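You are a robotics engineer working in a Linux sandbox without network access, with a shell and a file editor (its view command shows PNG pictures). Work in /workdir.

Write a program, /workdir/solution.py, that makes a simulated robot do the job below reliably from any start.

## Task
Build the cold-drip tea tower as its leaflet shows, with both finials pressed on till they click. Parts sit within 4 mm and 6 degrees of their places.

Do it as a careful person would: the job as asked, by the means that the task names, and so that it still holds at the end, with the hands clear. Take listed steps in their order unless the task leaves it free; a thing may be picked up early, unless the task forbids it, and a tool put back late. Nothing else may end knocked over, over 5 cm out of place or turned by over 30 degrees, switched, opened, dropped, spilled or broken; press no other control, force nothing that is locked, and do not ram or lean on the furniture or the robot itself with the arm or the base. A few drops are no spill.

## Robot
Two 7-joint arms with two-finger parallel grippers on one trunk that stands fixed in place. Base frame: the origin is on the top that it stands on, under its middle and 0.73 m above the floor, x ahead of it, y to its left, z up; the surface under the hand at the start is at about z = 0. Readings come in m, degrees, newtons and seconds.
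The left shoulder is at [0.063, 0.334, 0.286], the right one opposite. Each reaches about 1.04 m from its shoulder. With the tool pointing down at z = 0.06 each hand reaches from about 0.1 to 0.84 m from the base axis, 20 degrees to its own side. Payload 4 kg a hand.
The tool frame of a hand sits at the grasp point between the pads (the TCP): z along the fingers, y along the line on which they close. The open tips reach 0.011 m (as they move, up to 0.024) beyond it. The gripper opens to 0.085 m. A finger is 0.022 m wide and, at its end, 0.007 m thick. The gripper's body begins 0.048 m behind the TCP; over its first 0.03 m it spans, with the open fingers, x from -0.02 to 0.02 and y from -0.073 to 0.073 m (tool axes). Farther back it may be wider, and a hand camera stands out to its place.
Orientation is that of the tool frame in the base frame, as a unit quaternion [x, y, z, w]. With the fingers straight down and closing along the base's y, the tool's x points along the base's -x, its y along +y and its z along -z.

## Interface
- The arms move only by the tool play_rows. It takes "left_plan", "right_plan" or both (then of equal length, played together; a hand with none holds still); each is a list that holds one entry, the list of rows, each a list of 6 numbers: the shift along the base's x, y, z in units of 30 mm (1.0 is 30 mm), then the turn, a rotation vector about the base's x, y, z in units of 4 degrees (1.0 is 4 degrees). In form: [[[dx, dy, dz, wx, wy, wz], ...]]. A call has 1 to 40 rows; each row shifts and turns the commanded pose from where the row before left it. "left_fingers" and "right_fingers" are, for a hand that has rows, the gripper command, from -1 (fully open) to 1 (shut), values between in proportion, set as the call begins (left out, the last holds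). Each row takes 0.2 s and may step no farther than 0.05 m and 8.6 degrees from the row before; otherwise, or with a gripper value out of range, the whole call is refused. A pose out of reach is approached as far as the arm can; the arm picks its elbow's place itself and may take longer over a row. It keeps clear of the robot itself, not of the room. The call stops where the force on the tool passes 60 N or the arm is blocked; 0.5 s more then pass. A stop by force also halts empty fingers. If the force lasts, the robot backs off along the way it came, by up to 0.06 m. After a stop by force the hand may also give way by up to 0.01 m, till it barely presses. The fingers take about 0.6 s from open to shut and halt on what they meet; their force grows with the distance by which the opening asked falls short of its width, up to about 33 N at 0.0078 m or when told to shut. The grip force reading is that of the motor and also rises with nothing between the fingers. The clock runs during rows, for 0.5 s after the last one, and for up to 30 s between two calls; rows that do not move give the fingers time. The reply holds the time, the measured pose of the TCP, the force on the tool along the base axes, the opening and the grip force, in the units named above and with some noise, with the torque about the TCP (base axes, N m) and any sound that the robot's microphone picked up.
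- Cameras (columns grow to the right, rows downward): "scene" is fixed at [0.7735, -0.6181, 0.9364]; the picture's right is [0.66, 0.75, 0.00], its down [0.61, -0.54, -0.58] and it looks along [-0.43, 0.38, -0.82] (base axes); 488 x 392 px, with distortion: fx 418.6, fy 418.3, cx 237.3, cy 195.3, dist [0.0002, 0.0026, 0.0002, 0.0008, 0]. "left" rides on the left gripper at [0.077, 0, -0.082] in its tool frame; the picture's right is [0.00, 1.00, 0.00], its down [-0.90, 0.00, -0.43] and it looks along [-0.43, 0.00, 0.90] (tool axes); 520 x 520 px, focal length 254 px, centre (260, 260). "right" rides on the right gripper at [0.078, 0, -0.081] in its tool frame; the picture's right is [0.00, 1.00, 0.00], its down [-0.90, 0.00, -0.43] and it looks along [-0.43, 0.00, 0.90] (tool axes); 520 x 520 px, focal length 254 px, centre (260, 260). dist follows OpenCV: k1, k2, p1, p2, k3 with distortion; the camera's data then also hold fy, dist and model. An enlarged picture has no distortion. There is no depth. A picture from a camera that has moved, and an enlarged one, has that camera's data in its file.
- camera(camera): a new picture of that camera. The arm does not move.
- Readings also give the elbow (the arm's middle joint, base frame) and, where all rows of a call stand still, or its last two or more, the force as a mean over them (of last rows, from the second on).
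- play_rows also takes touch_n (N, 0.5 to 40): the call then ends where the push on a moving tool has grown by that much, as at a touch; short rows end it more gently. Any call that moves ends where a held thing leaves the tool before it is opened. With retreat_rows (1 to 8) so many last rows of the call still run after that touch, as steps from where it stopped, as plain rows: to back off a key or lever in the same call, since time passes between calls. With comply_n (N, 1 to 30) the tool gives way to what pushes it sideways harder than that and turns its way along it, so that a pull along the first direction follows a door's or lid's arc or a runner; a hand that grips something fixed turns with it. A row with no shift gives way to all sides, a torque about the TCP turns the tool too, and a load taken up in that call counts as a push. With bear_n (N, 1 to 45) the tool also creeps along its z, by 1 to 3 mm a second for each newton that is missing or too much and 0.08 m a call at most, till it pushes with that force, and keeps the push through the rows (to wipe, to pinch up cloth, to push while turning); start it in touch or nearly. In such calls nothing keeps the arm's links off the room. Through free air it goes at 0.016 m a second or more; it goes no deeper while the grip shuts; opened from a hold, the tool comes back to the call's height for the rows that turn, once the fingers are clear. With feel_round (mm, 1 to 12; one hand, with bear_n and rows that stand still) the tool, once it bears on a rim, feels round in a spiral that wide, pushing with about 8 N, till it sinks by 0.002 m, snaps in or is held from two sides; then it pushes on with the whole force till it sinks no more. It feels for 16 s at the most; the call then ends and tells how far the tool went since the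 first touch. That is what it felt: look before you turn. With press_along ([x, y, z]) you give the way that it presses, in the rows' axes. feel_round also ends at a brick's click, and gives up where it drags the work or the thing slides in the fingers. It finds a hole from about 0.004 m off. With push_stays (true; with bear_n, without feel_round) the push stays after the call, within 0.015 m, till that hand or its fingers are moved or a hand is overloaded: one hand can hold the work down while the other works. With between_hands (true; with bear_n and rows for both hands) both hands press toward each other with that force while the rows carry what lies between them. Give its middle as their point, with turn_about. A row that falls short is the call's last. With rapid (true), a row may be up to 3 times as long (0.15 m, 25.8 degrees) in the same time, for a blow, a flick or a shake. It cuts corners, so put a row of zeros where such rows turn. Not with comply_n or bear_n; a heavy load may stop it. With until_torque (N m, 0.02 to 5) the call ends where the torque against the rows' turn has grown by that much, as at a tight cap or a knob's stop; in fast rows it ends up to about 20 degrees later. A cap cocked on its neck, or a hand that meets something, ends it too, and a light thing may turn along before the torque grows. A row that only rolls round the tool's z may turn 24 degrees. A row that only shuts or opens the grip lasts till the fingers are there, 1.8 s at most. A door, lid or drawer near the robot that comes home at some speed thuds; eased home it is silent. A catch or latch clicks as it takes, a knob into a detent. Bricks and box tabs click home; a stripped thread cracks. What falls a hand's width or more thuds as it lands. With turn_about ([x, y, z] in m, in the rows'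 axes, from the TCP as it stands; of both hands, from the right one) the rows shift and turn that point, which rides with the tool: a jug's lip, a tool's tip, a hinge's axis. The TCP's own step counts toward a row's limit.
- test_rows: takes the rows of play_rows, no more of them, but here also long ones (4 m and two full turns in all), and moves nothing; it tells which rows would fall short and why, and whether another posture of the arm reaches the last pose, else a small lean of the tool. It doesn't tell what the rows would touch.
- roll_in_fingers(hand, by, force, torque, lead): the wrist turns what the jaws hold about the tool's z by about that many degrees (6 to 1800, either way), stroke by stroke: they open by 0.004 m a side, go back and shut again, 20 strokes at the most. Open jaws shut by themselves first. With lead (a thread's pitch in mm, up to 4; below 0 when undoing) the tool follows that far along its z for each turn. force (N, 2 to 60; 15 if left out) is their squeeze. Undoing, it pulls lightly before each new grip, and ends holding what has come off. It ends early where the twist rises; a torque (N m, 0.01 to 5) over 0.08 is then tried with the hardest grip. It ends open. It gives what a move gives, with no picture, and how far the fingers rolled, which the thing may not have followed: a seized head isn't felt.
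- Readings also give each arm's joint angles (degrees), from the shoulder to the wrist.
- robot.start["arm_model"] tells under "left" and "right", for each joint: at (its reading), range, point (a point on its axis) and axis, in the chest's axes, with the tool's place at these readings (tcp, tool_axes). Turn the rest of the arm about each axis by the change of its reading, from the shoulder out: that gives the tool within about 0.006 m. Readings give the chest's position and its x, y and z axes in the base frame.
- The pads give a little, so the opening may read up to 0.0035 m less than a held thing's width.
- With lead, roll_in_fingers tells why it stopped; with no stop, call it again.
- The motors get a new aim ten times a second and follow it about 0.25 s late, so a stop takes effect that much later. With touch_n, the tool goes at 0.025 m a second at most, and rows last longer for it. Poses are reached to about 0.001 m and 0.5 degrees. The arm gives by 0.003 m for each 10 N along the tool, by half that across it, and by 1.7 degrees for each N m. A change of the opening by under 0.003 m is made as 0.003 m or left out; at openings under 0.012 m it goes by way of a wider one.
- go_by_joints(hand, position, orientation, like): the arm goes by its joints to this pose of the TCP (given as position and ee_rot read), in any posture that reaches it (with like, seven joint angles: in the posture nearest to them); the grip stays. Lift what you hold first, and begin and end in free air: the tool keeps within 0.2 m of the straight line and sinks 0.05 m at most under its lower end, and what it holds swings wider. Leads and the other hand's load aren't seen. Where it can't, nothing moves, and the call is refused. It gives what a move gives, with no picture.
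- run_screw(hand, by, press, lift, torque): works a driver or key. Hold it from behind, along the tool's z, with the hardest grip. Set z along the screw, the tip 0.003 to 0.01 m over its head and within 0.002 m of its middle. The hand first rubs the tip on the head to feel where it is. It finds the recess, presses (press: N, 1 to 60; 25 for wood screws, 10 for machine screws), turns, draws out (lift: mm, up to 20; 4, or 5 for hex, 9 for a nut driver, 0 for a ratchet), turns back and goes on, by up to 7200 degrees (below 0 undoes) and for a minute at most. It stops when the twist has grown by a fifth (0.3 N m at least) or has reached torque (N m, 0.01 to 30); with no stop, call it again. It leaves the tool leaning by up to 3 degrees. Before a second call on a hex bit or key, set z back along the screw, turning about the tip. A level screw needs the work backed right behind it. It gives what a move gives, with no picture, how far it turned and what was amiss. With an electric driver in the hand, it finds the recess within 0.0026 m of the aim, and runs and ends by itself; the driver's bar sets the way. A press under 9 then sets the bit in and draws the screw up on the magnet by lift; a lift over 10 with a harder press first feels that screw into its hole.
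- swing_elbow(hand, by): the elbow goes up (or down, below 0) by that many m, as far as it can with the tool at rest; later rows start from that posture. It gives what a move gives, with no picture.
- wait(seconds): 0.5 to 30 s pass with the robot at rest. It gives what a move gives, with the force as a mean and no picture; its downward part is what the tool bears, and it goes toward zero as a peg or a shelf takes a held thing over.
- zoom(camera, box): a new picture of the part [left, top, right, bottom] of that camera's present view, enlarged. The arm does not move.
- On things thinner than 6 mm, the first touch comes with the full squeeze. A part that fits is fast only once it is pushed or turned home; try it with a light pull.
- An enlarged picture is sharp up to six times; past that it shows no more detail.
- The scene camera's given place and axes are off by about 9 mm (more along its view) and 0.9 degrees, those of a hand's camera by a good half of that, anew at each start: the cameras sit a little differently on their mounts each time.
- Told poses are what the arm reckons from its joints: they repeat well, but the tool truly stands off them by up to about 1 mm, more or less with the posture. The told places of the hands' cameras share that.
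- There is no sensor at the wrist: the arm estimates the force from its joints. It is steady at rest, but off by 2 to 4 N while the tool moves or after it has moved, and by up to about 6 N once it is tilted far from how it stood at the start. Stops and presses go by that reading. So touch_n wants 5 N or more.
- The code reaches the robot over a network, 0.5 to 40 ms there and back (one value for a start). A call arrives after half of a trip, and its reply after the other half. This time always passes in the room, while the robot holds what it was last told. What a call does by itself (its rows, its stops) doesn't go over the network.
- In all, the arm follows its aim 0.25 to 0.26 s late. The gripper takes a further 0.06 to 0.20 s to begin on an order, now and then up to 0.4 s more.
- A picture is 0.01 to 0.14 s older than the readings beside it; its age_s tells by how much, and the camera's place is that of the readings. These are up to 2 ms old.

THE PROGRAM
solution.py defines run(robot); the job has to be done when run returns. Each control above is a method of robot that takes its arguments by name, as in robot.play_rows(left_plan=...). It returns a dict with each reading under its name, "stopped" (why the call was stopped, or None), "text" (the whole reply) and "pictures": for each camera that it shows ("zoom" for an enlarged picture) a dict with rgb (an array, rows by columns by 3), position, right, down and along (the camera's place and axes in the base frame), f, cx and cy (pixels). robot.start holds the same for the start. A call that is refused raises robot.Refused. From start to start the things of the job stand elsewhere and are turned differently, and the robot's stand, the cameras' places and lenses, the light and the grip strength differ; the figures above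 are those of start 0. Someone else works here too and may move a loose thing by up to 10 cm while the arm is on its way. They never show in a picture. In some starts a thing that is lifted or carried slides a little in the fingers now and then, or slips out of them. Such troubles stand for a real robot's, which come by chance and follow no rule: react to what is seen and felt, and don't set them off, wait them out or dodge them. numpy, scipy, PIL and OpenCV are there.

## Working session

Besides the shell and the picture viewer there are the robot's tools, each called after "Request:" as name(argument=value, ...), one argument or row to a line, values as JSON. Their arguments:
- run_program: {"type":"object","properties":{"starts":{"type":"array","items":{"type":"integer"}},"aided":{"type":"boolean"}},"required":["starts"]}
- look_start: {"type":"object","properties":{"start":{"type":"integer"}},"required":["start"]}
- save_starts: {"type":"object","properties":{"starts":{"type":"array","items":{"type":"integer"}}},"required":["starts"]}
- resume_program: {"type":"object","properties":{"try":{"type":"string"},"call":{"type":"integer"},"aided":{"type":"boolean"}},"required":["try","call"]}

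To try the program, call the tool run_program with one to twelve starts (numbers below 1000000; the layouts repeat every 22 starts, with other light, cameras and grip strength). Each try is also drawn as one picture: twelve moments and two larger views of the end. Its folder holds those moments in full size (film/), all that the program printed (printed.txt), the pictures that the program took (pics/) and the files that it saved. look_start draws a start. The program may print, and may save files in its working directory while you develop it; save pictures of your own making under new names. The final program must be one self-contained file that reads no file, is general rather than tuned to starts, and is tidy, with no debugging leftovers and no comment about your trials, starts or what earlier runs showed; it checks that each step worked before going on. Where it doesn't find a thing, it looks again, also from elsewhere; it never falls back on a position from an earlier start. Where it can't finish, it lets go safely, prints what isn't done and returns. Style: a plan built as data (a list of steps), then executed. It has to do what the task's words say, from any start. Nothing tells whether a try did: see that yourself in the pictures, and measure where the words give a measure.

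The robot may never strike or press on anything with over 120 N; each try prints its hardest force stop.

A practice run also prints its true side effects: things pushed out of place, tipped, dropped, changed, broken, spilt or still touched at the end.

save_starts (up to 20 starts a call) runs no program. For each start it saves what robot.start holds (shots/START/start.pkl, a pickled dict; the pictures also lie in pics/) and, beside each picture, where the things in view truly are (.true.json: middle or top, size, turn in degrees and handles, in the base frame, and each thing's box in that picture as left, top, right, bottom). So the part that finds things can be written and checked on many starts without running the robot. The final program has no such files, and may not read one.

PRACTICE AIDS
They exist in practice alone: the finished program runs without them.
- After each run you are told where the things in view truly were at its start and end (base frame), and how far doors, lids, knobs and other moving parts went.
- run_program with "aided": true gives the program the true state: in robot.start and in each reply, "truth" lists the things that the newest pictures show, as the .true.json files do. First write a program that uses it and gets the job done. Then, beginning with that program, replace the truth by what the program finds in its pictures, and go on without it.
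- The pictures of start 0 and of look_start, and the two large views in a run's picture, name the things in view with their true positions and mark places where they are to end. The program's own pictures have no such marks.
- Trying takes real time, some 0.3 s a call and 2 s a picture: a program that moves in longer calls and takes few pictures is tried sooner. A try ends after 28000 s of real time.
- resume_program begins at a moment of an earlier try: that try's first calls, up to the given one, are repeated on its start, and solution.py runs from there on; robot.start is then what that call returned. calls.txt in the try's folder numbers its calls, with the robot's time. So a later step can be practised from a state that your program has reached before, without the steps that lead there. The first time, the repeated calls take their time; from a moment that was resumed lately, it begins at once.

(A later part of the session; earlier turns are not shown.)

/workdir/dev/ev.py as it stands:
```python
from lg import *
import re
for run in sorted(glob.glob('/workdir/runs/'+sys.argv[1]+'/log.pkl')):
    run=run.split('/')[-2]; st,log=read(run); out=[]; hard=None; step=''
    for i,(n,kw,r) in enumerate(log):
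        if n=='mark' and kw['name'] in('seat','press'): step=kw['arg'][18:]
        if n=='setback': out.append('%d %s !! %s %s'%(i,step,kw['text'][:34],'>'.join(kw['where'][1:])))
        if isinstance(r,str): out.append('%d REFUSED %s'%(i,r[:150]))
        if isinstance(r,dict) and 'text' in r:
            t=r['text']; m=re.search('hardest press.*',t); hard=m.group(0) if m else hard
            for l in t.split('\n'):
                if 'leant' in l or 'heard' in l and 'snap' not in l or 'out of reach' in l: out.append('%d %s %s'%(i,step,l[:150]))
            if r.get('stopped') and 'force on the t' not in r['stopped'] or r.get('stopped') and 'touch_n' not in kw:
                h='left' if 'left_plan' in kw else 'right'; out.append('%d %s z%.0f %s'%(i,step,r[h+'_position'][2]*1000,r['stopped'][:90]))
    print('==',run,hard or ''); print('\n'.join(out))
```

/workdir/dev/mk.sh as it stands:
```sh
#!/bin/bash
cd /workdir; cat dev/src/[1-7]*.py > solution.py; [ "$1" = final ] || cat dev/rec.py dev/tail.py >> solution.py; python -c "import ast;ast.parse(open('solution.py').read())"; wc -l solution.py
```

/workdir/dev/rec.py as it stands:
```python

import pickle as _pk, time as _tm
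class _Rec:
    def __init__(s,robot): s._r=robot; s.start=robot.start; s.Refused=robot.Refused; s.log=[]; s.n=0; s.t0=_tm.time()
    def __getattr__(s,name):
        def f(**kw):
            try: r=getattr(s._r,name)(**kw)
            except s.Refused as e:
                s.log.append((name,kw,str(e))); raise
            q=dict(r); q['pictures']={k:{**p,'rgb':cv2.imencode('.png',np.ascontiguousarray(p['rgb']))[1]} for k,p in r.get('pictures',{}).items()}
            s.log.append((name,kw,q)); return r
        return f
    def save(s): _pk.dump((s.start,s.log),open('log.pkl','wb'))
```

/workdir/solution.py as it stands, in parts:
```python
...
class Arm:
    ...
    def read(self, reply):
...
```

Request:
run_program(
  starts=[412,413,414,415,416,417,418,419,420,421,422,423],
)

```text
start 412: the program ran to its end; ended at 860 s after 487 calls; force stops 0; side effects: none; picture: runs/049_start412/film.png
truly, at the start (base frame, m): tower base middle [0.265, -0.288, 0.02], turned -141.0 degrees; drip flask middle [0.129, 0.123, 0.04], turned -80.0 degrees; walnut column middle [0.679, -0.325, 0.067], turned 122.0 degrees; brass column middle [0.619, -0.362, 0.059], turned 122.0 degrees; tower shelf middle [0.489, -0.353, 0.021], turned 130.0 degrees; walnut column middle [0.639, -0.261, 0.067], turned 122.0 degrees; brass column middle [0.579, -0.299, 0.059], turned 122.0 degrees; tower shelf middle [0.42, -0.411, 0.021], turned 130.0 degrees; short brew glass middle [0.412, -0.144, 0.032], turned -33.0 degrees; leaf basket middle [0.275, -0.067, 0.024], turned 35.0 degrees; tall water glass middle [0.149, -0.204, 0.044], turned -93.0 degrees; tank lid middle [0.398, -0.034, 0.009], turned 173.0 degrees; drip needle middle [0.574, -0.225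, 0.071], turned 122.0 degrees; tower finial middle [0.212, -0.03, 0.011], turned -76.0 degrees; tower finial middle [0.057, -0.063, 0.011], turned 35.0 degrees; leaflet middle [0.265, -0.622, 0.133], turned 136.0 degrees
truly, at the end (base frame, m): tower base middle [0.265, -0.288, 0.02], turned -141.0 degrees; drip flask middle [0.265, -0.287, 0.056], turned -116.0 degrees; walnut column middle [0.311, -0.25, 0.083], turned 101.0 degrees; brass column middle [0.311, -0.25, 0.18], turned 161.0 degrees; tower shelf middle [0.264, -0.287, 0.122], turned -141.0 degrees; walnut column middle [0.218, -0.325, 0.083], turned -139.0 degrees; tower shelf middle [0.264, -0.288, 0.217], turned -141.0 degrees; short brew glass middle [0.265, -0.287, 0.145], turned -24.0 degrees; leaf basket middle [0.264, -0.287, 0.163], turned -1.0 degrees; tall water glass middle [0.263, -0.288, 0.252], turned -84.0 degrees; tank lid middle [0.262, -0.288, 0.299], turned 137.0 degrees; drip needle middle [0.262, -0.288, 0.277], turned 115.0 degrees; tower finial middle [0.218, -0.325, 0.236], turned -83.0 degrees; tower finial middle [0.311, -0.25, 0.236], turned -55.0 degrees; leaflet middle [0.265, -0.622, 0.133], turned 136.0 degrees
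The tower is built.
t 860.1 real 1432

start 413: the program ran to its end; ended at 807 s after 475 calls; force stops 0; side effects: none; picture: runs/049_start413/film.png
truly, at the start (base frame, m): tower base middle [0.333, 0.097, 0.02], turned 179.0 degrees; drip flask middle [0.315, -0.065, 0.04], turned 112.0 degrees; walnut column middle [0.651, 0.237, 0.067], turned 177.0 degrees; brass column middle [0.647, 0.167, 0.059], turned 177.0 degrees; tower shelf middle [0.604, 0.065, 0.021], turned -158.0 degrees; walnut column middle [0.576, 0.241, 0.067], turned 177.0 degrees; brass column middle [0.572, 0.171, 0.059], turned 177.0 degrees; tower shelf middle [0.637, -0.019, 0.021], turned -158.0 degrees; short brew glass middle [0.172, 0.097, 0.032], turned 113.0 degrees; leaf basket middle [0.238, 0.229, 0.024], turned -172.0 degrees; tall water glass middle [0.111, -0.003, 0.044], turned 67.0 degrees; drip needle middle [0.509, 0.21, 0.071], turned 177.0 degrees; tower finial middle [0.107, 0.102, 0.011], turned -120.0 degrees; leaflet middle [0.425, -0.289, 0.133], turned 171.0 degrees; shelf rest middle [0.62, 0.023, 0.008], turned -158.0 degrees; column rack middle [0.581, 0.206, 0.033], turned 177.0 degrees
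truly, at the end (base frame, m): tower base middle [0.333, 0.097, 0.02], turned 179.0 degrees; drip flask middle [0.334, 0.097, 0.056], turned 111.0 degrees; walnut column middle [0.393, 0.096, 0.083], turned -139.0 degrees; brass column middle [0.273, 0.098, 0.18], turned -169.0 degrees; tower shelf middle [0.333, 0.097, 0.122], turned 179.0 degrees; walnut column middle [0.273, 0.098, 0.083], turned 161.0 degrees; brass column middle [0.393, 0.096, 0.18], turned -169.0 degrees; tower shelf middle [0.332, 0.097, 0.217], turned 179.0 degrees; short brew glass middle [0.333, 0.098, 0.145], turned 6.0 degrees; leaf basket middle [0.334, 0.099, 0.163], turned 172.0 degrees; tall water glass middle [0.332, 0.098, 0.252], turned 66.0 degrees; tank lid middle [0.332, 0.098, 0.299], turned -101.0 degrees; drip needle middle [0.332, 0.098, 0.277], turned 145.0 degrees; tower finial middle [0.273, 0.098, 0.236], turned -45.0 degrees; tower finial middle [0.393, 0.096, 0.236], turned 0.0 degrees; leaflet middle [0.425, -0.289, 0.133], turned 171.0 degrees
The tower is built.
t 806.8 real 1329

start 414: the program ran to its end; ended at 864 s after 487 calls; force stops 0; side effects: none; picture: runs/049_start414/film.png
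truly, at the start (base frame, m): tower base middle [0.264, -0.116, 0.02], turned -46.0 degrees; drip flask middle [0.204, 0.105, 0.04], turned 63.0 degrees; walnut column middle [0.661, -0.241, 0.067], turned 152.0 degrees; brass column middle [0.628, -0.303, 0.059], turned 152.0 degrees; tower shelf middle [0.441, -0.32, 0.021], turned 146.0 degrees; walnut column middle [0.595, -0.206, 0.067], turned 152.0 degrees; brass column middle [0.562, -0.267, 0.059], turned 152.0 degrees; tower shelf middle [0.39, -0.394, 0.021], turned 146.0 degrees; short brew glass middle [0.47, -0.047, 0.032], turned -68.0 degrees; leaf basket middle [0.366, 0.07, 0.024], turned -163.0 degrees; tall water glass middle [0.184, -0.235, 0.044], turned -143.0 degrees; tank lid middle [0.052, -0.163, 0.009], turned -2.0 degrees; drip needle middle [0.521, -0.206, 0.071], turned 152.0 degrees; tower finial middle [0.409, -0.089, 0.011], turned 109.0 degrees; tower finial middle [0.092, 0.137, 0.011], turned 139.0 degrees; leaflet middle [0.292, -0.541, 0.133], turned 140.0 degrees
truly, at the end (base frame, m): tower base middle [0.264, -0.116, 0.02], turned -46.0 degrees; drip flask middle [0.264, -0.116, 0.056], turned 59.0 degrees; walnut column middle [0.222, -0.072, 0.083], turned -164.0 degrees; brass column middle [0.305, -0.158, 0.18], turned 107.0 degrees; tower shelf middle [0.263, -0.115, 0.122], turned -46.0 degrees; walnut column middle [0.305, -0.159, 0.083], turned 121.0 degrees; brass column middle [0.222, -0.072, 0.18], turned -58.0 degrees; tower shelf middle [0.263, -0.114, 0.217], turned -46.0 degrees; short brew glass middle [0.264, -0.115, 0.145], turned -69.0 degrees; leaf basket middle [0.263, -0.115, 0.163], turned -178.0 degrees; tall water glass middle [0.263, -0.114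, 0.252], turned -129.0 degrees; tank lid middle [0.263, -0.113, 0.299], turned -49.0 degrees; drip needle middle [0.263, -0.113, 0.277], turned 129.0 degrees; tower finial middle [0.222, -0.072, 0.236], turned 16.0 degrees; tower finial middle [0.305, -0.158, 0.236], turned -57.0 degrees; leaflet middle [0.292, -0.541, 0.133], turned 140.0 degrees
panel 6: seat the finial (first): the finial is not where it was
The tower is built.
t 863.7 real 1403

start 415: the program ran to its end; ended at 934 s after 500 calls; force stops 0; side effects: none; picture: runs/049_start415/film.png
truly, at the start (base frame, m): tower base middle [0.4, -0.061, 0.02], turned -42.0 degrees; drip flask middle [0.084, -0.113, 0.04], turned 16.0 degrees; walnut column middle [0.669, -0.273, 0.067], turned 119.0 degrees; brass column middle [0.608, -0.307, 0.059], turned 119.0 degrees; tower shelf middle [0.37, -0.281, 0.021], turned 130.0 degrees; walnut column middle [0.632, -0.208, 0.067], turned 119.0 degrees; brass column middle [0.571, -0.242, 0.059], turned 119.0 degrees; tower shelf middle [0.301, -0.339, 0.021], turned 130.0 degrees; short brew glass middle [0.194, -0.054, 0.032], turned 22.0 degrees; leaf basket middle [0.187, 0.206, 0.024], turned -105.0 degrees; tall water glass middle [0.205, -0.181, 0.044], turned 51.0 degrees; tank lid middle [0.251, 0.102, 0.009], turned -58.0 degrees; drip needle middle [0.57, -0.168, 0.071], turned 119.0 degrees; tower finial middle [0.107, 0.009, 0.011], turned -67.0 degrees; tower finial middle [0.304, -0.173, 0.011], turned 17.0 degrees; shelf rest middle [0.335, -0.31, 0.008], turned 130.0 degrees
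truly, at the end (base frame, m): tower base middle [0.4, -0.061, 0.02], turned -42.0 degrees; drip flask middle [0.4, -0.061, 0.056], turned 124.0 degrees; walnut column middle [0.445, -0.101, 0.083], turned 92.0 degrees; brass column middle [0.445, -0.101, 0.18], turned 93.0 degrees; tower shelf middle [0.401, -0.062, 0.122], turned 138.0 degrees; walnut column middle [0.355, -0.021, 0.083], turned 77.0 degrees; brass column middle [0.355, -0.021, 0.18], turned 17.0 degrees; tower shelf middle [0.4, -0.062, 0.217], turned 138.0 degrees; short brew glass middle [0.4, -0.062, 0.145], turned 25.0 degrees; leaf basket middle [0.4, -0.063, 0.163], turned -102.0 degrees; tall water glass middle [0.4, -0.062, 0.252], turned 84.0 degrees; tank lid middle [0.4, -0.061, 0.299], turned -11.0 degrees; drip needle middle [0.4, -0.062, 0.277], turned 123.0 degrees; tower finial middle [0.355, -0.021, 0.236], turned 9.0 degrees; tower finial middle [0.445, -0.101, 0.236], turned -48.0 degrees; leaflet middle [0.256, -0.573, 0.133], turned 129.0 degrees
The tower is built.
t 933.8 real 1528

start 416: the program ran to its end; ended at 842 s after 479 calls; force stops 0; side effects: none; picture: runs/049_start416/film.png
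truly, at the start (base frame, m): tower base middle [0.312, 0.111, 0.02], turned -167.0 degrees; drip flask middle [0.406, -0.052, 0.04], turned -86.0 degrees; walnut column middle [0.7, 0.24, 0.067], turned 178.0 degrees; brass column middle [0.698, 0.17, 0.059], turned 178.0 degrees; tower shelf middle [0.587, 0.065, 0.021], turned -170.0 degrees; walnut column middle [0.625, 0.243, 0.067], turned 178.0 degrees; brass column middle [0.623, 0.173, 0.059], turned 178.0 degrees; tower shelf middle [0.603, -0.023, 0.021], turned -170.0 degrees; short brew glass middle [0.129, 0.057, 0.032], turned 0.0 degrees; leaf basket middle [0.137, 0.167, 0.024], turned 107.0 degrees; tall water glass middle [0.156, -0.043, 0.044], turned 134.0 degrees; tank lid middle [0.138, -0.167, 0.009], turned 76.0 degrees; drip needle middle [0.559, 0.21, 0.071], turned 178.0 degrees; tower finial middle [0.358, 0.233, 0.011], turned 85.0 degrees; tower finial middle [0.243, 0.279, 0.011], turned 176.0 degrees; leaflet middle [0.507, -0.257, 0.133], turned -162.0 degrees
truly, at the end (base frame, m): tower base middle [0.312, 0.111, 0.02], turned -167.0 degrees; drip flask middle [0.312, 0.112, 0.056], turned -73.0 degrees; walnut column middle [0.37, 0.125, 0.083], turned -124.0 degrees; brass column middle [0.37, 0.125, 0.18], turned -154.0 degrees; tower shelf middle [0.311, 0.111, 0.217], turned -167.0 degrees; walnut column middle [0.253, 0.098, 0.083], turned 146.0 degrees; brass column middle [0.253, 0.097, 0.18], turned -155.0 degrees; tower shelf middle [0.312, 0.112, 0.122], turned -167.0 degrees; short brew glass middle [0.311, 0.113, 0.145], turned -62.0 degrees; leaf basket middle [0.312, 0.113, 0.163], turned 119.0 degrees; tall water glass middle [0.311, 0.112, 0.252], turned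 161.0 degrees; tank lid middle [0.311, 0.113, 0.299], turned 74.0 degrees; drip needle middle [0.311, 0.113, 0.277], turned -169.0 degrees; tower finial middle [0.37, 0.125, 0.236], turned -50.0 degrees; tower finial middle [0.253, 0.098, 0.236], turned 14.0 degrees; leaflet middle [0.507, -0.257, 0.133], turned -162.0 degrees
The tower is built.
t 841.8 real 1403

start 417: the program ran to its end; ended at 936 s after 510 calls; force stops 0; side effects: none; picture: runs/049_start417/film.png
truly, at the start (base frame, m): tower base middle [0.302, 0.25, 0.02], turned -95.0 degrees; walnut column middle [0.651, 0.316, 0.067], turned -153.0 degrees; brass column middle [0.683, 0.253, 0.059], turned -153.0 degrees; tower shelf middle [0.625, 0.097, 0.021], turned -174.0 degrees; walnut column middle [0.585, 0.281, 0.067], turned -153.0 degrees; brass column middle [0.617, 0.219, 0.059], turned -153.0 degrees; tower shelf middle [0.635, 0.008, 0.021], turned -174.0 degrees; short brew glass middle [0.099, 0.056, 0.032], turned -67.0 degrees; leaf basket middle [0.279, -0.044, 0.024], turned -105.0 degrees; tall water glass middle [0.166, 0.155, 0.044], turned 44.0 degrees; tank lid middle [0.376, -0.024, 0.009], turned 156.0 degrees; drip needle middle [0.543, 0.22, 0.071], turned -153.0 degrees; tower finial middle [0.429, 0.267, 0.011], turned 74.0 degrees; shelf rest middle [0.63, 0.053, 0.008], turned -174.0 degrees; leaflet middle [0.581, -0.234, 0.133], turned 171.0 degrees; column rack middle [0.607, 0.254, 0.033], turned -153.0 degrees
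truly, at the end (base frame, m): tower base middle [0.302, 0.25, 0.02], turned -95.0 degrees; drip flask middle [0.303, 0.251, 0.056], turned -131.0 degrees; walnut column middle [0.296, 0.191, 0.083], turned 67.0 degrees; tower shelf middle [0.302, 0.25, 0.217], turned -95.0 degrees; tower shelf middle [0.302, 0.25, 0.122], turned -95.0 degrees; short brew glass middle [0.301, 0.251, 0.145], turned -178.0 degrees; leaf basket middle [0.302, 0.252, 0.163], turned -35.0 degrees; tall water glass middle [0.302, 0.25, 0.252], turned 38.0 degrees; tank lid middle [0.302, 0.251, 0.299], turned 129.0 degrees; drip needle middle [0.302, 0.251, 0.277], turned -128.0 degrees; tower finial middle [0.296, 0.191, 0.236], turned -92.0 degrees; tower finial middle [0.308, 0.31, 0.236], turned 135.0 degrees; leaflet middle [0.581, -0.234, 0.133], turned 171.0 degrees
panel 2: seat the flask: the flask is not where it was
The tower is built.
t 936.3 real 1497

start 418: the program ran to its end; ended at 956 s after 547 calls; force stops 0; side effects: none; picture: runs/049_start418/film.png
truly, at the start (base frame, m): tower base middle [0.293, -0.177, 0.02], turned 139.0 degrees; drip flask middle [0.172, -0.319, 0.04], turned -37.0 degrees; walnut column middle [0.653, -0.323, 0.067], turned 124.0 degrees; brass column middle [0.595, -0.363, 0.059], turned 124.0 degrees; tower shelf middle [0.487, -0.435, 0.021], turned 136.0 degrees; walnut column middle [0.611, -0.261, 0.067], turned 124.0 degrees; brass column middle [0.553, -0.301, 0.059], turned 124.0 degrees; tower shelf middle [0.425, -0.5, 0.021], turned 136.0 degrees; short brew glass middle [0.112, -0.12, 0.032], turned -90.0 degrees; leaf basket middle [0.209, 0.097, 0.024], turned 168.0 degrees; tall water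 glass middle [0.361, -0.381, 0.044], turned -46.0 degrees; tank lid middle [0.146, -0.023, 0.009], turned 76.0 degrees; drip needle middle [0.546, -0.227, 0.071], turned 124.0 degrees; tower finial middle [0.445, -0.157, 0.011], turned 50.0 degrees; tower finial middle [0.505, -0.121, 0.011], turned 25.0 degrees; shelf rest middle [0.456, -0.468, 0.008], turned 136.0 degrees
truly, at the end (base frame, m): tower base middle [0.293, -0.177, 0.02], turned 139.0 degrees; drip flask middle [0.293, -0.178, 0.056], turned -59.0 degrees; walnut column middle [0.248, -0.137, 0.083], turned 53.0 degrees; brass column middle [0.338, -0.216, 0.18], turned 92.0 degrees; tower shelf middle [0.293, -0.176, 0.122], turned 139.0 degrees; walnut column middle [0.338, -0.216, 0.083], turned 113.0 degrees; brass column middle [0.248, -0.137, 0.18], turned 129.0 degrees; tower shelf middle [0.294, -0.177, 0.217], turned 139.0 degrees; short brew glass middle [0.294, -0.176, 0.145], turned -55.0 degrees; leaf basket middle [0.293, -0.177, 0.163], turned 128.0 degrees; tall water glass middle [0.294, -0.177, 0.252], turned -58.0 degrees; tank lid middle [0.293, -0.176, 0.299], turned 66.0 degrees; drip needle middle [0.293, -0.177, 0.277], turned 98.0 degrees; tower finial middle [0.248, -0.137, 0.236], turned 22.0 degrees; tower finial middle [0.338, -0.216, 0.236], turned 46.0 degrees; leaflet middle [0.184, -0.623, 0.133], turned 120.0 degrees
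panel 2: seat the flask: the flask is not where it was
panel 3: seat the shelf: the shelf is not where it was
panel 5: seat the brass column (first): the brass column is not where it was
panel 6: seat the shelf: the shelf is not where it was
The tower is built.
t 955.5 real 1517

start 419: the program ran to its end; ended at 836 s after 475 calls; force stops 0; side effects: none; picture: runs/049_start419/film.png
truly, at the start (base frame, m): tower base middle [0.327, 0.123, 0.02], turned -17.0 degrees; drip flask middle [0.255, -0.118, 0.04], turned 109.0 degrees; walnut column middle [0.662, 0.302, 0.067], turned -165.0 degrees; brass column middle [0.68, 0.235, 0.059], turned -165.0 degrees; tower shelf middle [0.612, 0.108, 0.021], turned -174.0 degrees; walnut column middle [0.59, 0.283, 0.067], turned -165.0 degrees; brass column middle [0.608, 0.215, 0.059], turned -165.0 degrees; tower shelf middle [0.621, 0.018, 0.021], turned -174.0 degrees; short brew glass middle [0.327, 0.309, 0.032], turned 163.0 degrees; leaf basket middle [0.14, -0.086, 0.024], turned 147.0 degrees; tall water glass middle [0.104, 0.157, 0.044], turned -171.0 degrees; tank lid middle [0.187, 0.352, 0.009], turned 147.0 degrees; drip needle middle [0.536, 0.232, 0.071], turned -165.0 degrees; tower finial middle [0.379, -0.02, 0.011], turned 35.0 degrees; tower finial middle [0.177, 0.126, 0.011], turned -52.0 degrees; leaflet middle [0.64, -0.142, 0.133], turned 179.0 degrees
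truly, at the end (base frame, m): tower base middle [0.327, 0.123, 0.02], turned -17.0 degrees; drip flask middle [0.327, 0.122, 0.056], turned -178.0 degrees; walnut column middle [0.384, 0.105, 0.083], turned -152.0 degrees; brass column middle [0.269, 0.141, 0.18], turned -168.0 degrees; tower shelf middle [0.327, 0.122, 0.217], turned 163.0 degrees; walnut column middle [0.269, 0.141, 0.083], turned 117.0 degrees; brass column middle [0.384, 0.105, 0.18], turned -167.0 degrees; tower shelf middle [0.326, 0.123, 0.122], turned 163.0 degrees; short brew glass middle [0.326, 0.122, 0.145], turned 131.0 degrees; leaf basket middle [0.326, 0.122, 0.163], turned 175.0 degrees; tall water glass middle [0.327, 0.123, 0.252], turned -173.0 degrees; tank lid middle [0.326, 0.123, 0.299], turned -36.0 degrees; drip needle middle [0.327, 0.124, 0.277], turned 178.0 degrees; tower finial middle [0.384, 0.105, 0.236], turned 56.0 degrees; tower finial middle [0.269, 0.141, 0.236], turned -34.0 degrees; leaflet middle [0.64, -0.142, 0.133], turned 179.0 degrees
The tower is built.
t 836.4 real 1418

start 420: the program ran to its end; ended at 877 s after 504 calls; force stops 0; side effects: none; picture: runs/049_start420/film.png
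truly, at the start (base frame, m): tower base middle [0.32, 0.11, 0.02], turned 180.0 degrees; drip flask middle [0.158, 0.264, 0.04], turned -155.0 degrees; walnut column middle [0.685, 0.266, 0.067], turned 178.0 degrees; brass column middle [0.683, 0.196, 0.059], turned 178.0 degrees; tower shelf middle [0.574, 0.087, 0.021], turned 169.0 degrees; walnut column middle [0.61, 0.268, 0.067], turned 178.0 degrees; brass column middle [0.608, 0.198, 0.059], turned 178.0 degrees; tower shelf middle [0.556, -0.001, 0.021], turned 169.0 degrees; short brew glass middle [0.174, -0.105, 0.032], turned -96.0 degrees; leaf basket middle [0.407, 0.232, 0.024], turned -144.0 degrees; tall water glass middle [0.279, -0.018, 0.044], turned 8.0 degrees; tank lid middle [0.305, 0.253, 0.009], turned 11.0 degrees; drip needle middle [0.544, 0.235, 0.071], turned 178.0 degrees; tower finial middle [0.1, 0.088, 0.011], turned 165.0 degrees; tower finial middle [0.411, 0.313, 0.011], turned -131.0 degrees; leaflet middle [0.488, -0.249, 0.133], turned -160.0 degrees
truly, at the end (base frame, m): tower base middle [0.32, 0.11, 0.02], turned 180.0 degrees; drip flask middle [0.32, 0.11, 0.056], turned -137.0 degrees; walnut column middle [0.38, 0.11, 0.083], turned -136.0 degrees; brass column middle [0.259, 0.11, 0.18], turned -167.0 degrees; tower shelf middle [0.32, 0.111, 0.217], turned -180.0 degrees; walnut column middle [0.26, 0.11, 0.083], turned 138.0 degrees; brass column middle [0.38, 0.11, 0.18], turned -167.0 degrees; tower shelf middle [0.32, 0.11, 0.122], turned -180.0 degrees; short brew glass middle [0.321, 0.111, 0.145], turned -51.0 degrees; leaf basket middle [0.321, 0.112, 0.163], turned -144.0 degrees; tall water glass middle [0.321, 0.111, 0.252], turned 7.0 degrees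; tank lid middle [0.322, 0.111, 0.299], turned 5.0 degrees; drip needle middle [0.322, 0.111, 0.277], turned 148.0 degrees; tower finial middle [0.259, 0.11, 0.236], turned -38.0 degrees; tower finial middle [0.38, 0.11, 0.236], turned 64.0 degrees; leaflet middle [0.488, -0.249, 0.133], turned -160.0 degrees
panel 4: seat the brew glass: the brew glass is not where it was
panel 8: seat the lid: the lid is not where it was
The tower is built.
t 876.6 real 1430

start 421: the program ran to its end; ended at 839 s after 465 calls; force stops 0; side effects: none; picture: runs/049_start421/film.png
truly, at the start (base frame, m): tower base middle [0.309, -0.321, 0.02], turned -135.0 degrees; drip flask middle [0.201, 0.05, 0.04], turned -69.0 degrees; walnut column middle [0.658, -0.264, 0.067], turned 144.0 degrees; brass column middle [0.617, -0.321, 0.059], turned 144.0 degrees; tower shelf middle [0.447, -0.474, 0.021], turned 137.0 degrees; walnut column middle [0.598, -0.22, 0.067], turned 144.0 degrees; brass column middle [0.556, -0.277, 0.059], turned 144.0 degrees; tower shelf middle [0.386, -0.54, 0.021], turned 137.0 degrees; short brew glass middle [0.148, -0.224, 0.032], turned -114.0 degrees; leaf basket middle [0.326, -0.071, 0.024], turned 25.0 degrees; tall water glass middle [0.017, -0.157, 0.044], turned -158.0 degrees; tank lid middle [0.249, -0.14, 0.009], turned 25.0 degrees; drip needle middle [0.524, -0.21, 0.071], turned 144.0 degrees; tower finial middle [0.35, -0.165, 0.011], turned -26.0 degrees; tower finial middle [0.227, -0.055, 0.011], turned 92.0 degrees; shelf rest middle [0.417, -0.507, 0.008], turned 137.0 degrees
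truly, at the end (base frame, m): tower base middle [0.309, -0.321, 0.02], turned -135.0 degrees; drip flask middle [0.309, -0.321, 0.056], turned -145.0 degrees; walnut column middle [0.351, -0.279, 0.083], turned 128.0 degrees; brass column middle [0.351, -0.279, 0.18], turned -171.0 degrees; tower shelf middle [0.309, -0.322, 0.217], turned -136.0 degrees; walnut column middle [0.266, -0.363, 0.083], turned 69.0 degrees; tower shelf middle [0.309, -0.321, 0.122], turned -135.0 degrees; short brew glass middle [0.309, -0.322, 0.145], turned -84.0 degrees; leaf basket middle [0.309, -0.322, 0.163], turned -21.0 degrees; tall water glass middle [0.31, -0.321, 0.252], turned -68.0 degrees; tank lid middle [0.309, -0.322, 0.299], turned 114.0 degrees; drip needle middle [0.309, -0.322, 0.277], turned 129.0 degrees; tower finial middle [0.266, -0.363, 0.236], turned 10.0 degrees; tower finial middle [0.351, -0.279, 0.236], turned 13.0 degrees; shelf rest middle [0.417, -0.507, 0.008], turned 137.0 degrees; leaflet middle [0.146, -0.621, 0.133], turned 135.0 degrees
The tower is built.
t 838.6 real 1380

start 422: the program ran to its end; ended at 888 s after 504 calls; force stops 0; side effects: none; picture: runs/049_start422/film.png
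truly, at the start (base frame, m): tower base middle [0.301, -0.134, 0.02], turned -116.0 degrees; drip flask middle [0.149, 0.077, 0.04], turned 0.0 degrees; walnut column middle [0.651, -0.218, 0.067], turned 130.0 degrees; brass column middle [0.597, -0.263, 0.059], turned 130.0 degrees; tower shelf middle [0.47, -0.271, 0.021], turned 122.0 degrees; walnut column middle [0.602, -0.16, 0.067], turned 130.0 degrees; brass column middle [0.549, -0.206, 0.059], turned 130.0 degrees; tower shelf middle [0.394, -0.319, 0.021], turned 122.0 degrees; short brew glass middle [0.184, 0.246, 0.032], turned 38.0 degrees; leaf basket middle [0.286, 0.071, 0.024], turned 75.0 degrees; tall water glass middle [0.114, -0.118, 0.044], turned -144.0 degrees; tank lid middle [0.403, 0.038, 0.009], turned -46.0 degrees; drip needle middle [0.533, -0.133, 0.071], turned 130.0 degrees; tower finial middle [0.51, -0.052, 0.011], turned 60.0 degrees; tower finial middle [0.166, 0.169, 0.011], turned 84.0 degrees; shelf rest middle [0.432, -0.295, 0.008], turned 122.0 degrees
truly, at the end (base frame, m): tower base middle [0.301, -0.134, 0.02], turned -116.0 degrees; drip flask middle [0.302, -0.135, 0.056], turned 8.0 degrees; walnut column middle [0.328, -0.08, 0.083], turned 179.0 degrees; tower shelf middle [0.302, -0.135, 0.122], turned -116.0 degrees; walnut column middle [0.275, -0.188, 0.083], turned -136.0 degrees; brass column middle [0.328, -0.081, 0.18], turned 135.0 degrees; tower shelf middle [0.301, -0.134, 0.217], turned 63.0 degrees; short brew glass middle [0.302, -0.136, 0.145], turned 87.0 degrees; leaf basket middle [0.301, -0.135, 0.163], turned 49.0 degrees; tall water glass middle [0.301, -0.134, 0.252], turned -139.0 degrees; tank lid middle [0.301, -0.134, 0.299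], turned -13.0 degrees; drip needle middle [0.301, -0.134, 0.277], turned 119.0 degrees; tower finial middle [0.328, -0.081, 0.236], turned 15.0 degrees; tower finial middle [0.275, -0.188, 0.236], turned -13.0 degrees; leaflet middle [0.317, -0.553, 0.133], turned 126.0 degrees
panel 2: seat the flask: the flask is not where it was
The tower is built.
t 888.3 real 1411

start 423: the program ran to its end; ended at 1115 s after 547 calls; force stops 0; side effects: none; picture: runs/049_start423/film.png
truly, at the start (base frame, m): tower base middle [0.3, 0.143, 0.02], turned 178.0 degrees; drip flask middle [0.027, 0.101, 0.04], turned -12.0 degrees; walnut column middle [0.667, 0.26, 0.067], turned 163.0 degrees; brass column middle [0.647, 0.194, 0.059], turned 163.0 degrees; tower shelf middle [0.591, 0.095, 0.021], turned 169.0 degrees; walnut column middle [0.595, 0.282, 0.067], turned 163.0 degrees; brass column middle [0.575, 0.215, 0.059], turned 163.0 degrees; tower shelf middle [0.574, 0.007, 0.021], turned 169.0 degrees; short brew glass middle [0.065, -0.127, 0.032], turned 50.0 degrees; leaf basket middle [0.172, -0.053, 0.024], turned 57.0 degrees; tall water glass middle [0.262, -0.011, 0.044], turned -169.0 degrees; tank lid middle [-0.055, 0.201, 0.009], turned 118.0 degrees; drip needle middle [0.523, 0.268, 0.071], turned 163.0 degrees; tower finial middle [0.17, 0.247, 0.011], turned 26.0 degrees; tower finial middle [0.31, 0.266, 0.011], turned -82.0 degrees; leaflet middle [0.535, -0.206, 0.133], turned -170.0 degrees
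truly, at the end (base frame, m): tower base middle [0.3, 0.143, 0.02], turned 178.0 degrees; drip flask middle [0.3, 0.144, 0.056], turned -14.0 degrees; walnut column middle [0.24, 0.145, 0.083], turned 86.0 degrees; brass column middle [0.36, 0.142, 0.18], turned 176.0 degrees; tower shelf middle [0.3, 0.144, 0.217], turned 178.0 degrees; walnut column middle [0.36, 0.142, 0.083], turned 147.0 degrees; brass column middle [0.24, 0.146, 0.18], turned 177.0 degrees; tower shelf middle [0.3, 0.144, 0.122], turned 179.0 degrees; short brew glass middle [0.3, 0.145, 0.145], turned 88.0 degrees; leaf basket middle [0.3, 0.144, 0.163], turned 131.0 degrees; tall water glass middle [0.3, 0.144, 0.252], turned -141.0 degrees; tank lid middle [0.3, 0.144, 0.299], turned 11.0 degrees; drip needle middle [0.3, 0.145, 0.277], turned 177.0 degrees; tower finial middle [0.24, 0.146, 0.236], turned -37.0 degrees; tower finial middle [0.36, 0.142, 0.236], turned -113.0 degrees; leaflet middle [0.535, -0.206, 0.133], turned -170.0 degrees
panel 4: seat the brew glass: the brew glass is not where it was
panel 6: seat the finial (second): no clear path for the right hand
panel 6: seat the finial (second): no clear path for the right hand
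panel 6: seat the finial (second): no clear path for the right hand
The tower is built.
t 1114.7 real 1689
```

```bash
cd /workdir/dev; python ev.py '049_*' 2>&1 | grep -v "out of reach\|^$" | cut -c1-170; python lg.py 049_start423 1 2000 | grep -v " fit \| zoom \| camera " | awk '$1>880 && $1<1060' | cut -c1-150 | head -90
```

```text
== 049_start412 
== 049_start413 
== 049_start414 
818 finial (first) !! the finial is not where it was fetch>pick>take_hold>sight
== 049_start415 
== 049_start416 
== 049_start417 
165 flask !! the flask is not where it was fetch>pick>take_hold>sight
== 049_start418 
169 flask !! the flask is not where it was fetch>pick>take_hold>sight
429 shelf z94 stopped in row 7 (right hand): the held thing left the tool; the commanded pose is now the
431 shelf !! the shelf is not where it was fetch>pick>rise>slide>arrive>check_hold
688 brass column (first) z156 stopped in row 8 (right hand): the held thing left the tool; the commanded pose is now the
690 brass column (first) !! the brass column is not where it w fetch>pick>rise>slide>arrive>check_hold
890 shelf heard: thud
890 shelf z224 stopped in row 6 (right hand): the held thing left the tool; the commanded pose is now the
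892 shelf !! the shelf is not where it was <genexpr>>offer>line_up>overlook>go>arrive>check_hold
== 049_start419 
== 049_start420 
418 brew glass !! the brew glass is not where it was fetch>pick>take_hold>sight
1180 lid z86 stopped in row 7 (right hand): the held thing left the tool; the commanded pose is now the
1182 lid !! the lid is not where it was fetch>pick>rise>slide>arrive>check_hold
== 049_start421 
== 049_start422 
177 flask !! the flask is not where it was fetch>pick>take_hold>sight
== 049_start423 
425 brew glass !! the brew glass is not where it was fetch>pick>take_hold>sight
934 finial (second) !! no clear path for the right hand fetch>shift>pick>take_hold>overlook>go>refuse
947 finial (second) !! no clear path for the right hand fetch>shift>pick>take_hold>overlook>go>refuse
1099 finial (second) !! no clear path for the right hand fetch>shift>put_down>go>refuse
894 play r 4 {'touch_n': 14} t628 [360.4 142.3 272.   58.3   0. ] o21.1 f [ 0.  0. -0.] q3 -10  
895 ## lower 
896 play r 9 {'touch_n': 8} t630 [360.7 143.3 251.   58.3  -0.3] o21.1 f [-0.  0.  8.] q3 -10  
908 ## let_go 
909 play r 1 {'fingers': 0.06} t632 [360.7 143.2 251.1  58.3  -0.3] o40.0 f [ 0.  1. -0.] q3 -10  
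910 play r 6  t634 [360.2 142.2 296.1  58.3  -0.3] o40.0 f [ 0.  1. -1.] q3 -10  
914 ## press panel 6: press the finial (first)
915 play r 2 {'fingers': 1.0} t635 [360.4 142.5 305.2  59.7   0.2] o0.0 f [-1.  1.  0.] q3 -10  
923 play r 2 {'fingers': 1.0} t637 [360.1 141.5 306.3  60.   -0.1] o0.0 f [-0.  0.  0.] q3 -10  
924 play r 1  t638 [360.  141.4 282.6  60.   -0.1] o0.0 f [-0.  0. -0.] q3 -10  
925 play r 21 {'touch_n': 18} t642 [360.1 142.7 274.3  60.   -0.4] o0.0 f [ 0.  1. -0.] q3 -10 stopped in row 18 (right hand): the force on the t ['he
926 play r 2  t643 [360.2 141.7 306.3  60.    0.2] o0.0 f [ 1.  1. -1.] q3 -10  
927 ## seat panel 6: seat the finial (second)
928 ## shift 
929 ## pick 
930 play r 26 {'fingers': 0.06} t660 [161.2 155.8 175.2 195.8  29.9] o40.0 f [0. 1. 0.] q3 -32  
931 go_b r 0  t662 [160.8 155.7 175.5 195.8  30.1] o40.0 f [ 1.  0. -0.] q3 -1  
932 play r 9 {'fingers': 0.06} t666 [149.3 178.5  77.7 232.1  19.6] o40.0 f [ 0.  0. -1.] q3 -9  
933 go_b r 0  t668 [149.5 178.4  77.5 232.   19.7] o40.0 f [ 1.  0. -1.] q3 -2  
934 !! {'text': 'no clear path for the right hand', 'where': ['seat', 'fetch', 'shift', 'pick', 'take_hold', 'overlook', 'go', 'refuse']}
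935 ## recover no clear path for the right hand
936 play r 12 {'touch_n': 15} t675 [149.6 178.5 137.8 232.   19.7] o40.0 f [ 1.  1. -1.] q3 -9  
937 play r 37  t683 [ 428.6 -238.4  430.5   13.8    0. ] o40.0 f [ 1.  1. -0.] q3 39  
938 go_b r 0  t685 [ 428.5 -238.7  430.6   13.8    0.1] o40.0 f [ 1.  1. -0.] q3 1  
939 ## search 
940 ## seat panel 6: seat the finial (second)
941 ## shift 
942 ## pick 
943 play r 23 {'fingers': 0.06} t700 [149.4 178.6 176.5  34.6 -22.6] o40.0 f [-1.  0. -1.] q3 -11  
944 go_b r 0  t702 [149.8 178.4 176.7  34.6 -22.7] o40.0 f [ 0.  0. -1.] q3 -0  
945 play r 26 {'fingers': 0.06} t708 [156.3 178.7 219.5  79.8 -28.6] o40.0 f [2. 1. 0.] q3 -6  
946 go_b r 0  t709 [156.3 178.4 219.5  79.8 -28.7] o40.0 f [ 2.  2. -0.] q3 -0  
947 !! {'text': 'no clear path for the right hand', 'where': ['seat', 'fetch', 'shift', 'pick', 'take_hold', 'overlook', 'go', 'refuse']}
948 ## recover no clear path for the right hand
949 play r 22  t717 [ 428.2 -238.3  429.8   14.1    0.2] o40.0 f [ 0. -1. -1.] q3 31  
950 go_b r 0  t719 [ 428.  -238.4  429.4   14.1    0.2] o40.0 f [-1. -0. -2.] q3 1  
951 ## search 
952 ## seat panel 6: seat the finial (second)
953 ## shift 
954 ## pick 
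955 play r 23 {'fingers': 0.06} t734 [167.5 245.2 160.2   5.   15.1] o40.0 f [ 0. -0.  1.] q3 -15  
989 play r 17 {'touch_n': 8} t740 [168.  244.8  78.3   5.6  15.2] o40.0 f [1. 1. 1.] q3 -15  
993 play r 1  t741 [168.1 245.   77.9   5.5  15.1] o40.0 f [1. 1. 0.] q3 -15  
994 play r 10 {'touch_n': 8} t744 [167.5 245.   27.5   5.6  15.2] o40.0 f [2. 2. 1.] q3 -14  
998 play r 1  t745 [167.6 245.3  28.    5.5  15.1] o40.0 f [2. 1. 2.] q3 -14  
999 play r 1 {'fingers': 1.0} t746 [167.8 245.5  28.2   5.5  15.1] o21.1 f [2. 1. 2.] q3 -14  
1000 play r 6  t748 [167.8 244.5  78.3   5.5  15.1] o21.1 f [0. 0. 0.] q3 -14  
1001 ## put_down 
1002 play r 5  t756 [232.3 250.3  77.6  25.5  10.7] o21.1 f [1. 2. 0.] q3 -15  
1003 go_b r 0  t757 [232.2 250.   77.2  25.4  10.8] o21.1 f [1. 1. 0.] q3 -0  
1004 play r 33  t768 [ 82.1 118.9  77.2 149.8  15. ] o21.1 f [-0. -1. -1.] q3 -20  
1005 ## lower 
1006 play r 18 {'touch_n': 8} t772 [ 81.2 118.5  27.9 149.8  15. ] o21.6 f [-0.  0.  2.] q3 -18 stopped in row 18 (right hand): the force on the t 
1007 wait r 0 {'seconds': 1} t774 [ 81.3 118.6  27.9 149.8  15. ] o21.6 f [-0.  0.  1.] q3 -18  
1008 ## let_go 
1009 play r 1 {'fingers': 0.06} t775 [ 81.3 118.6  27.9 150.3  15. ] o40.0 f [-0.  0.  1.] q3 -18  
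1010 play r 5  t776 [ 81.6 118.6  68.  150.3  15. ] o40.0 f [-2.  0.  0.] q3 -20  
1011 ## shift 
1012 ## pick 
1013 play r 36 {'fingers': 0.06} t787 [ 91.8 112.8 159.6 -30.1  38. ] o40.0 f [ 1.  1. -0.] q3 -7  
1047 ## shift 
1048 ## pick 
1049 play r 3 {'fingers': 0.06} t793 [ 91.9 114.6 159.3 -37.6  44.2] o40.0 f [ 2.  1. -0.] q3 -10  
```

```bash
cd /workdir/dev; ./mk.sh; cat drop3_tail.py >> ../solution.py; python -c "import ast;ast.parse(open('/workdir/solution.py').read())"
```

```text
2375 solution.py
```

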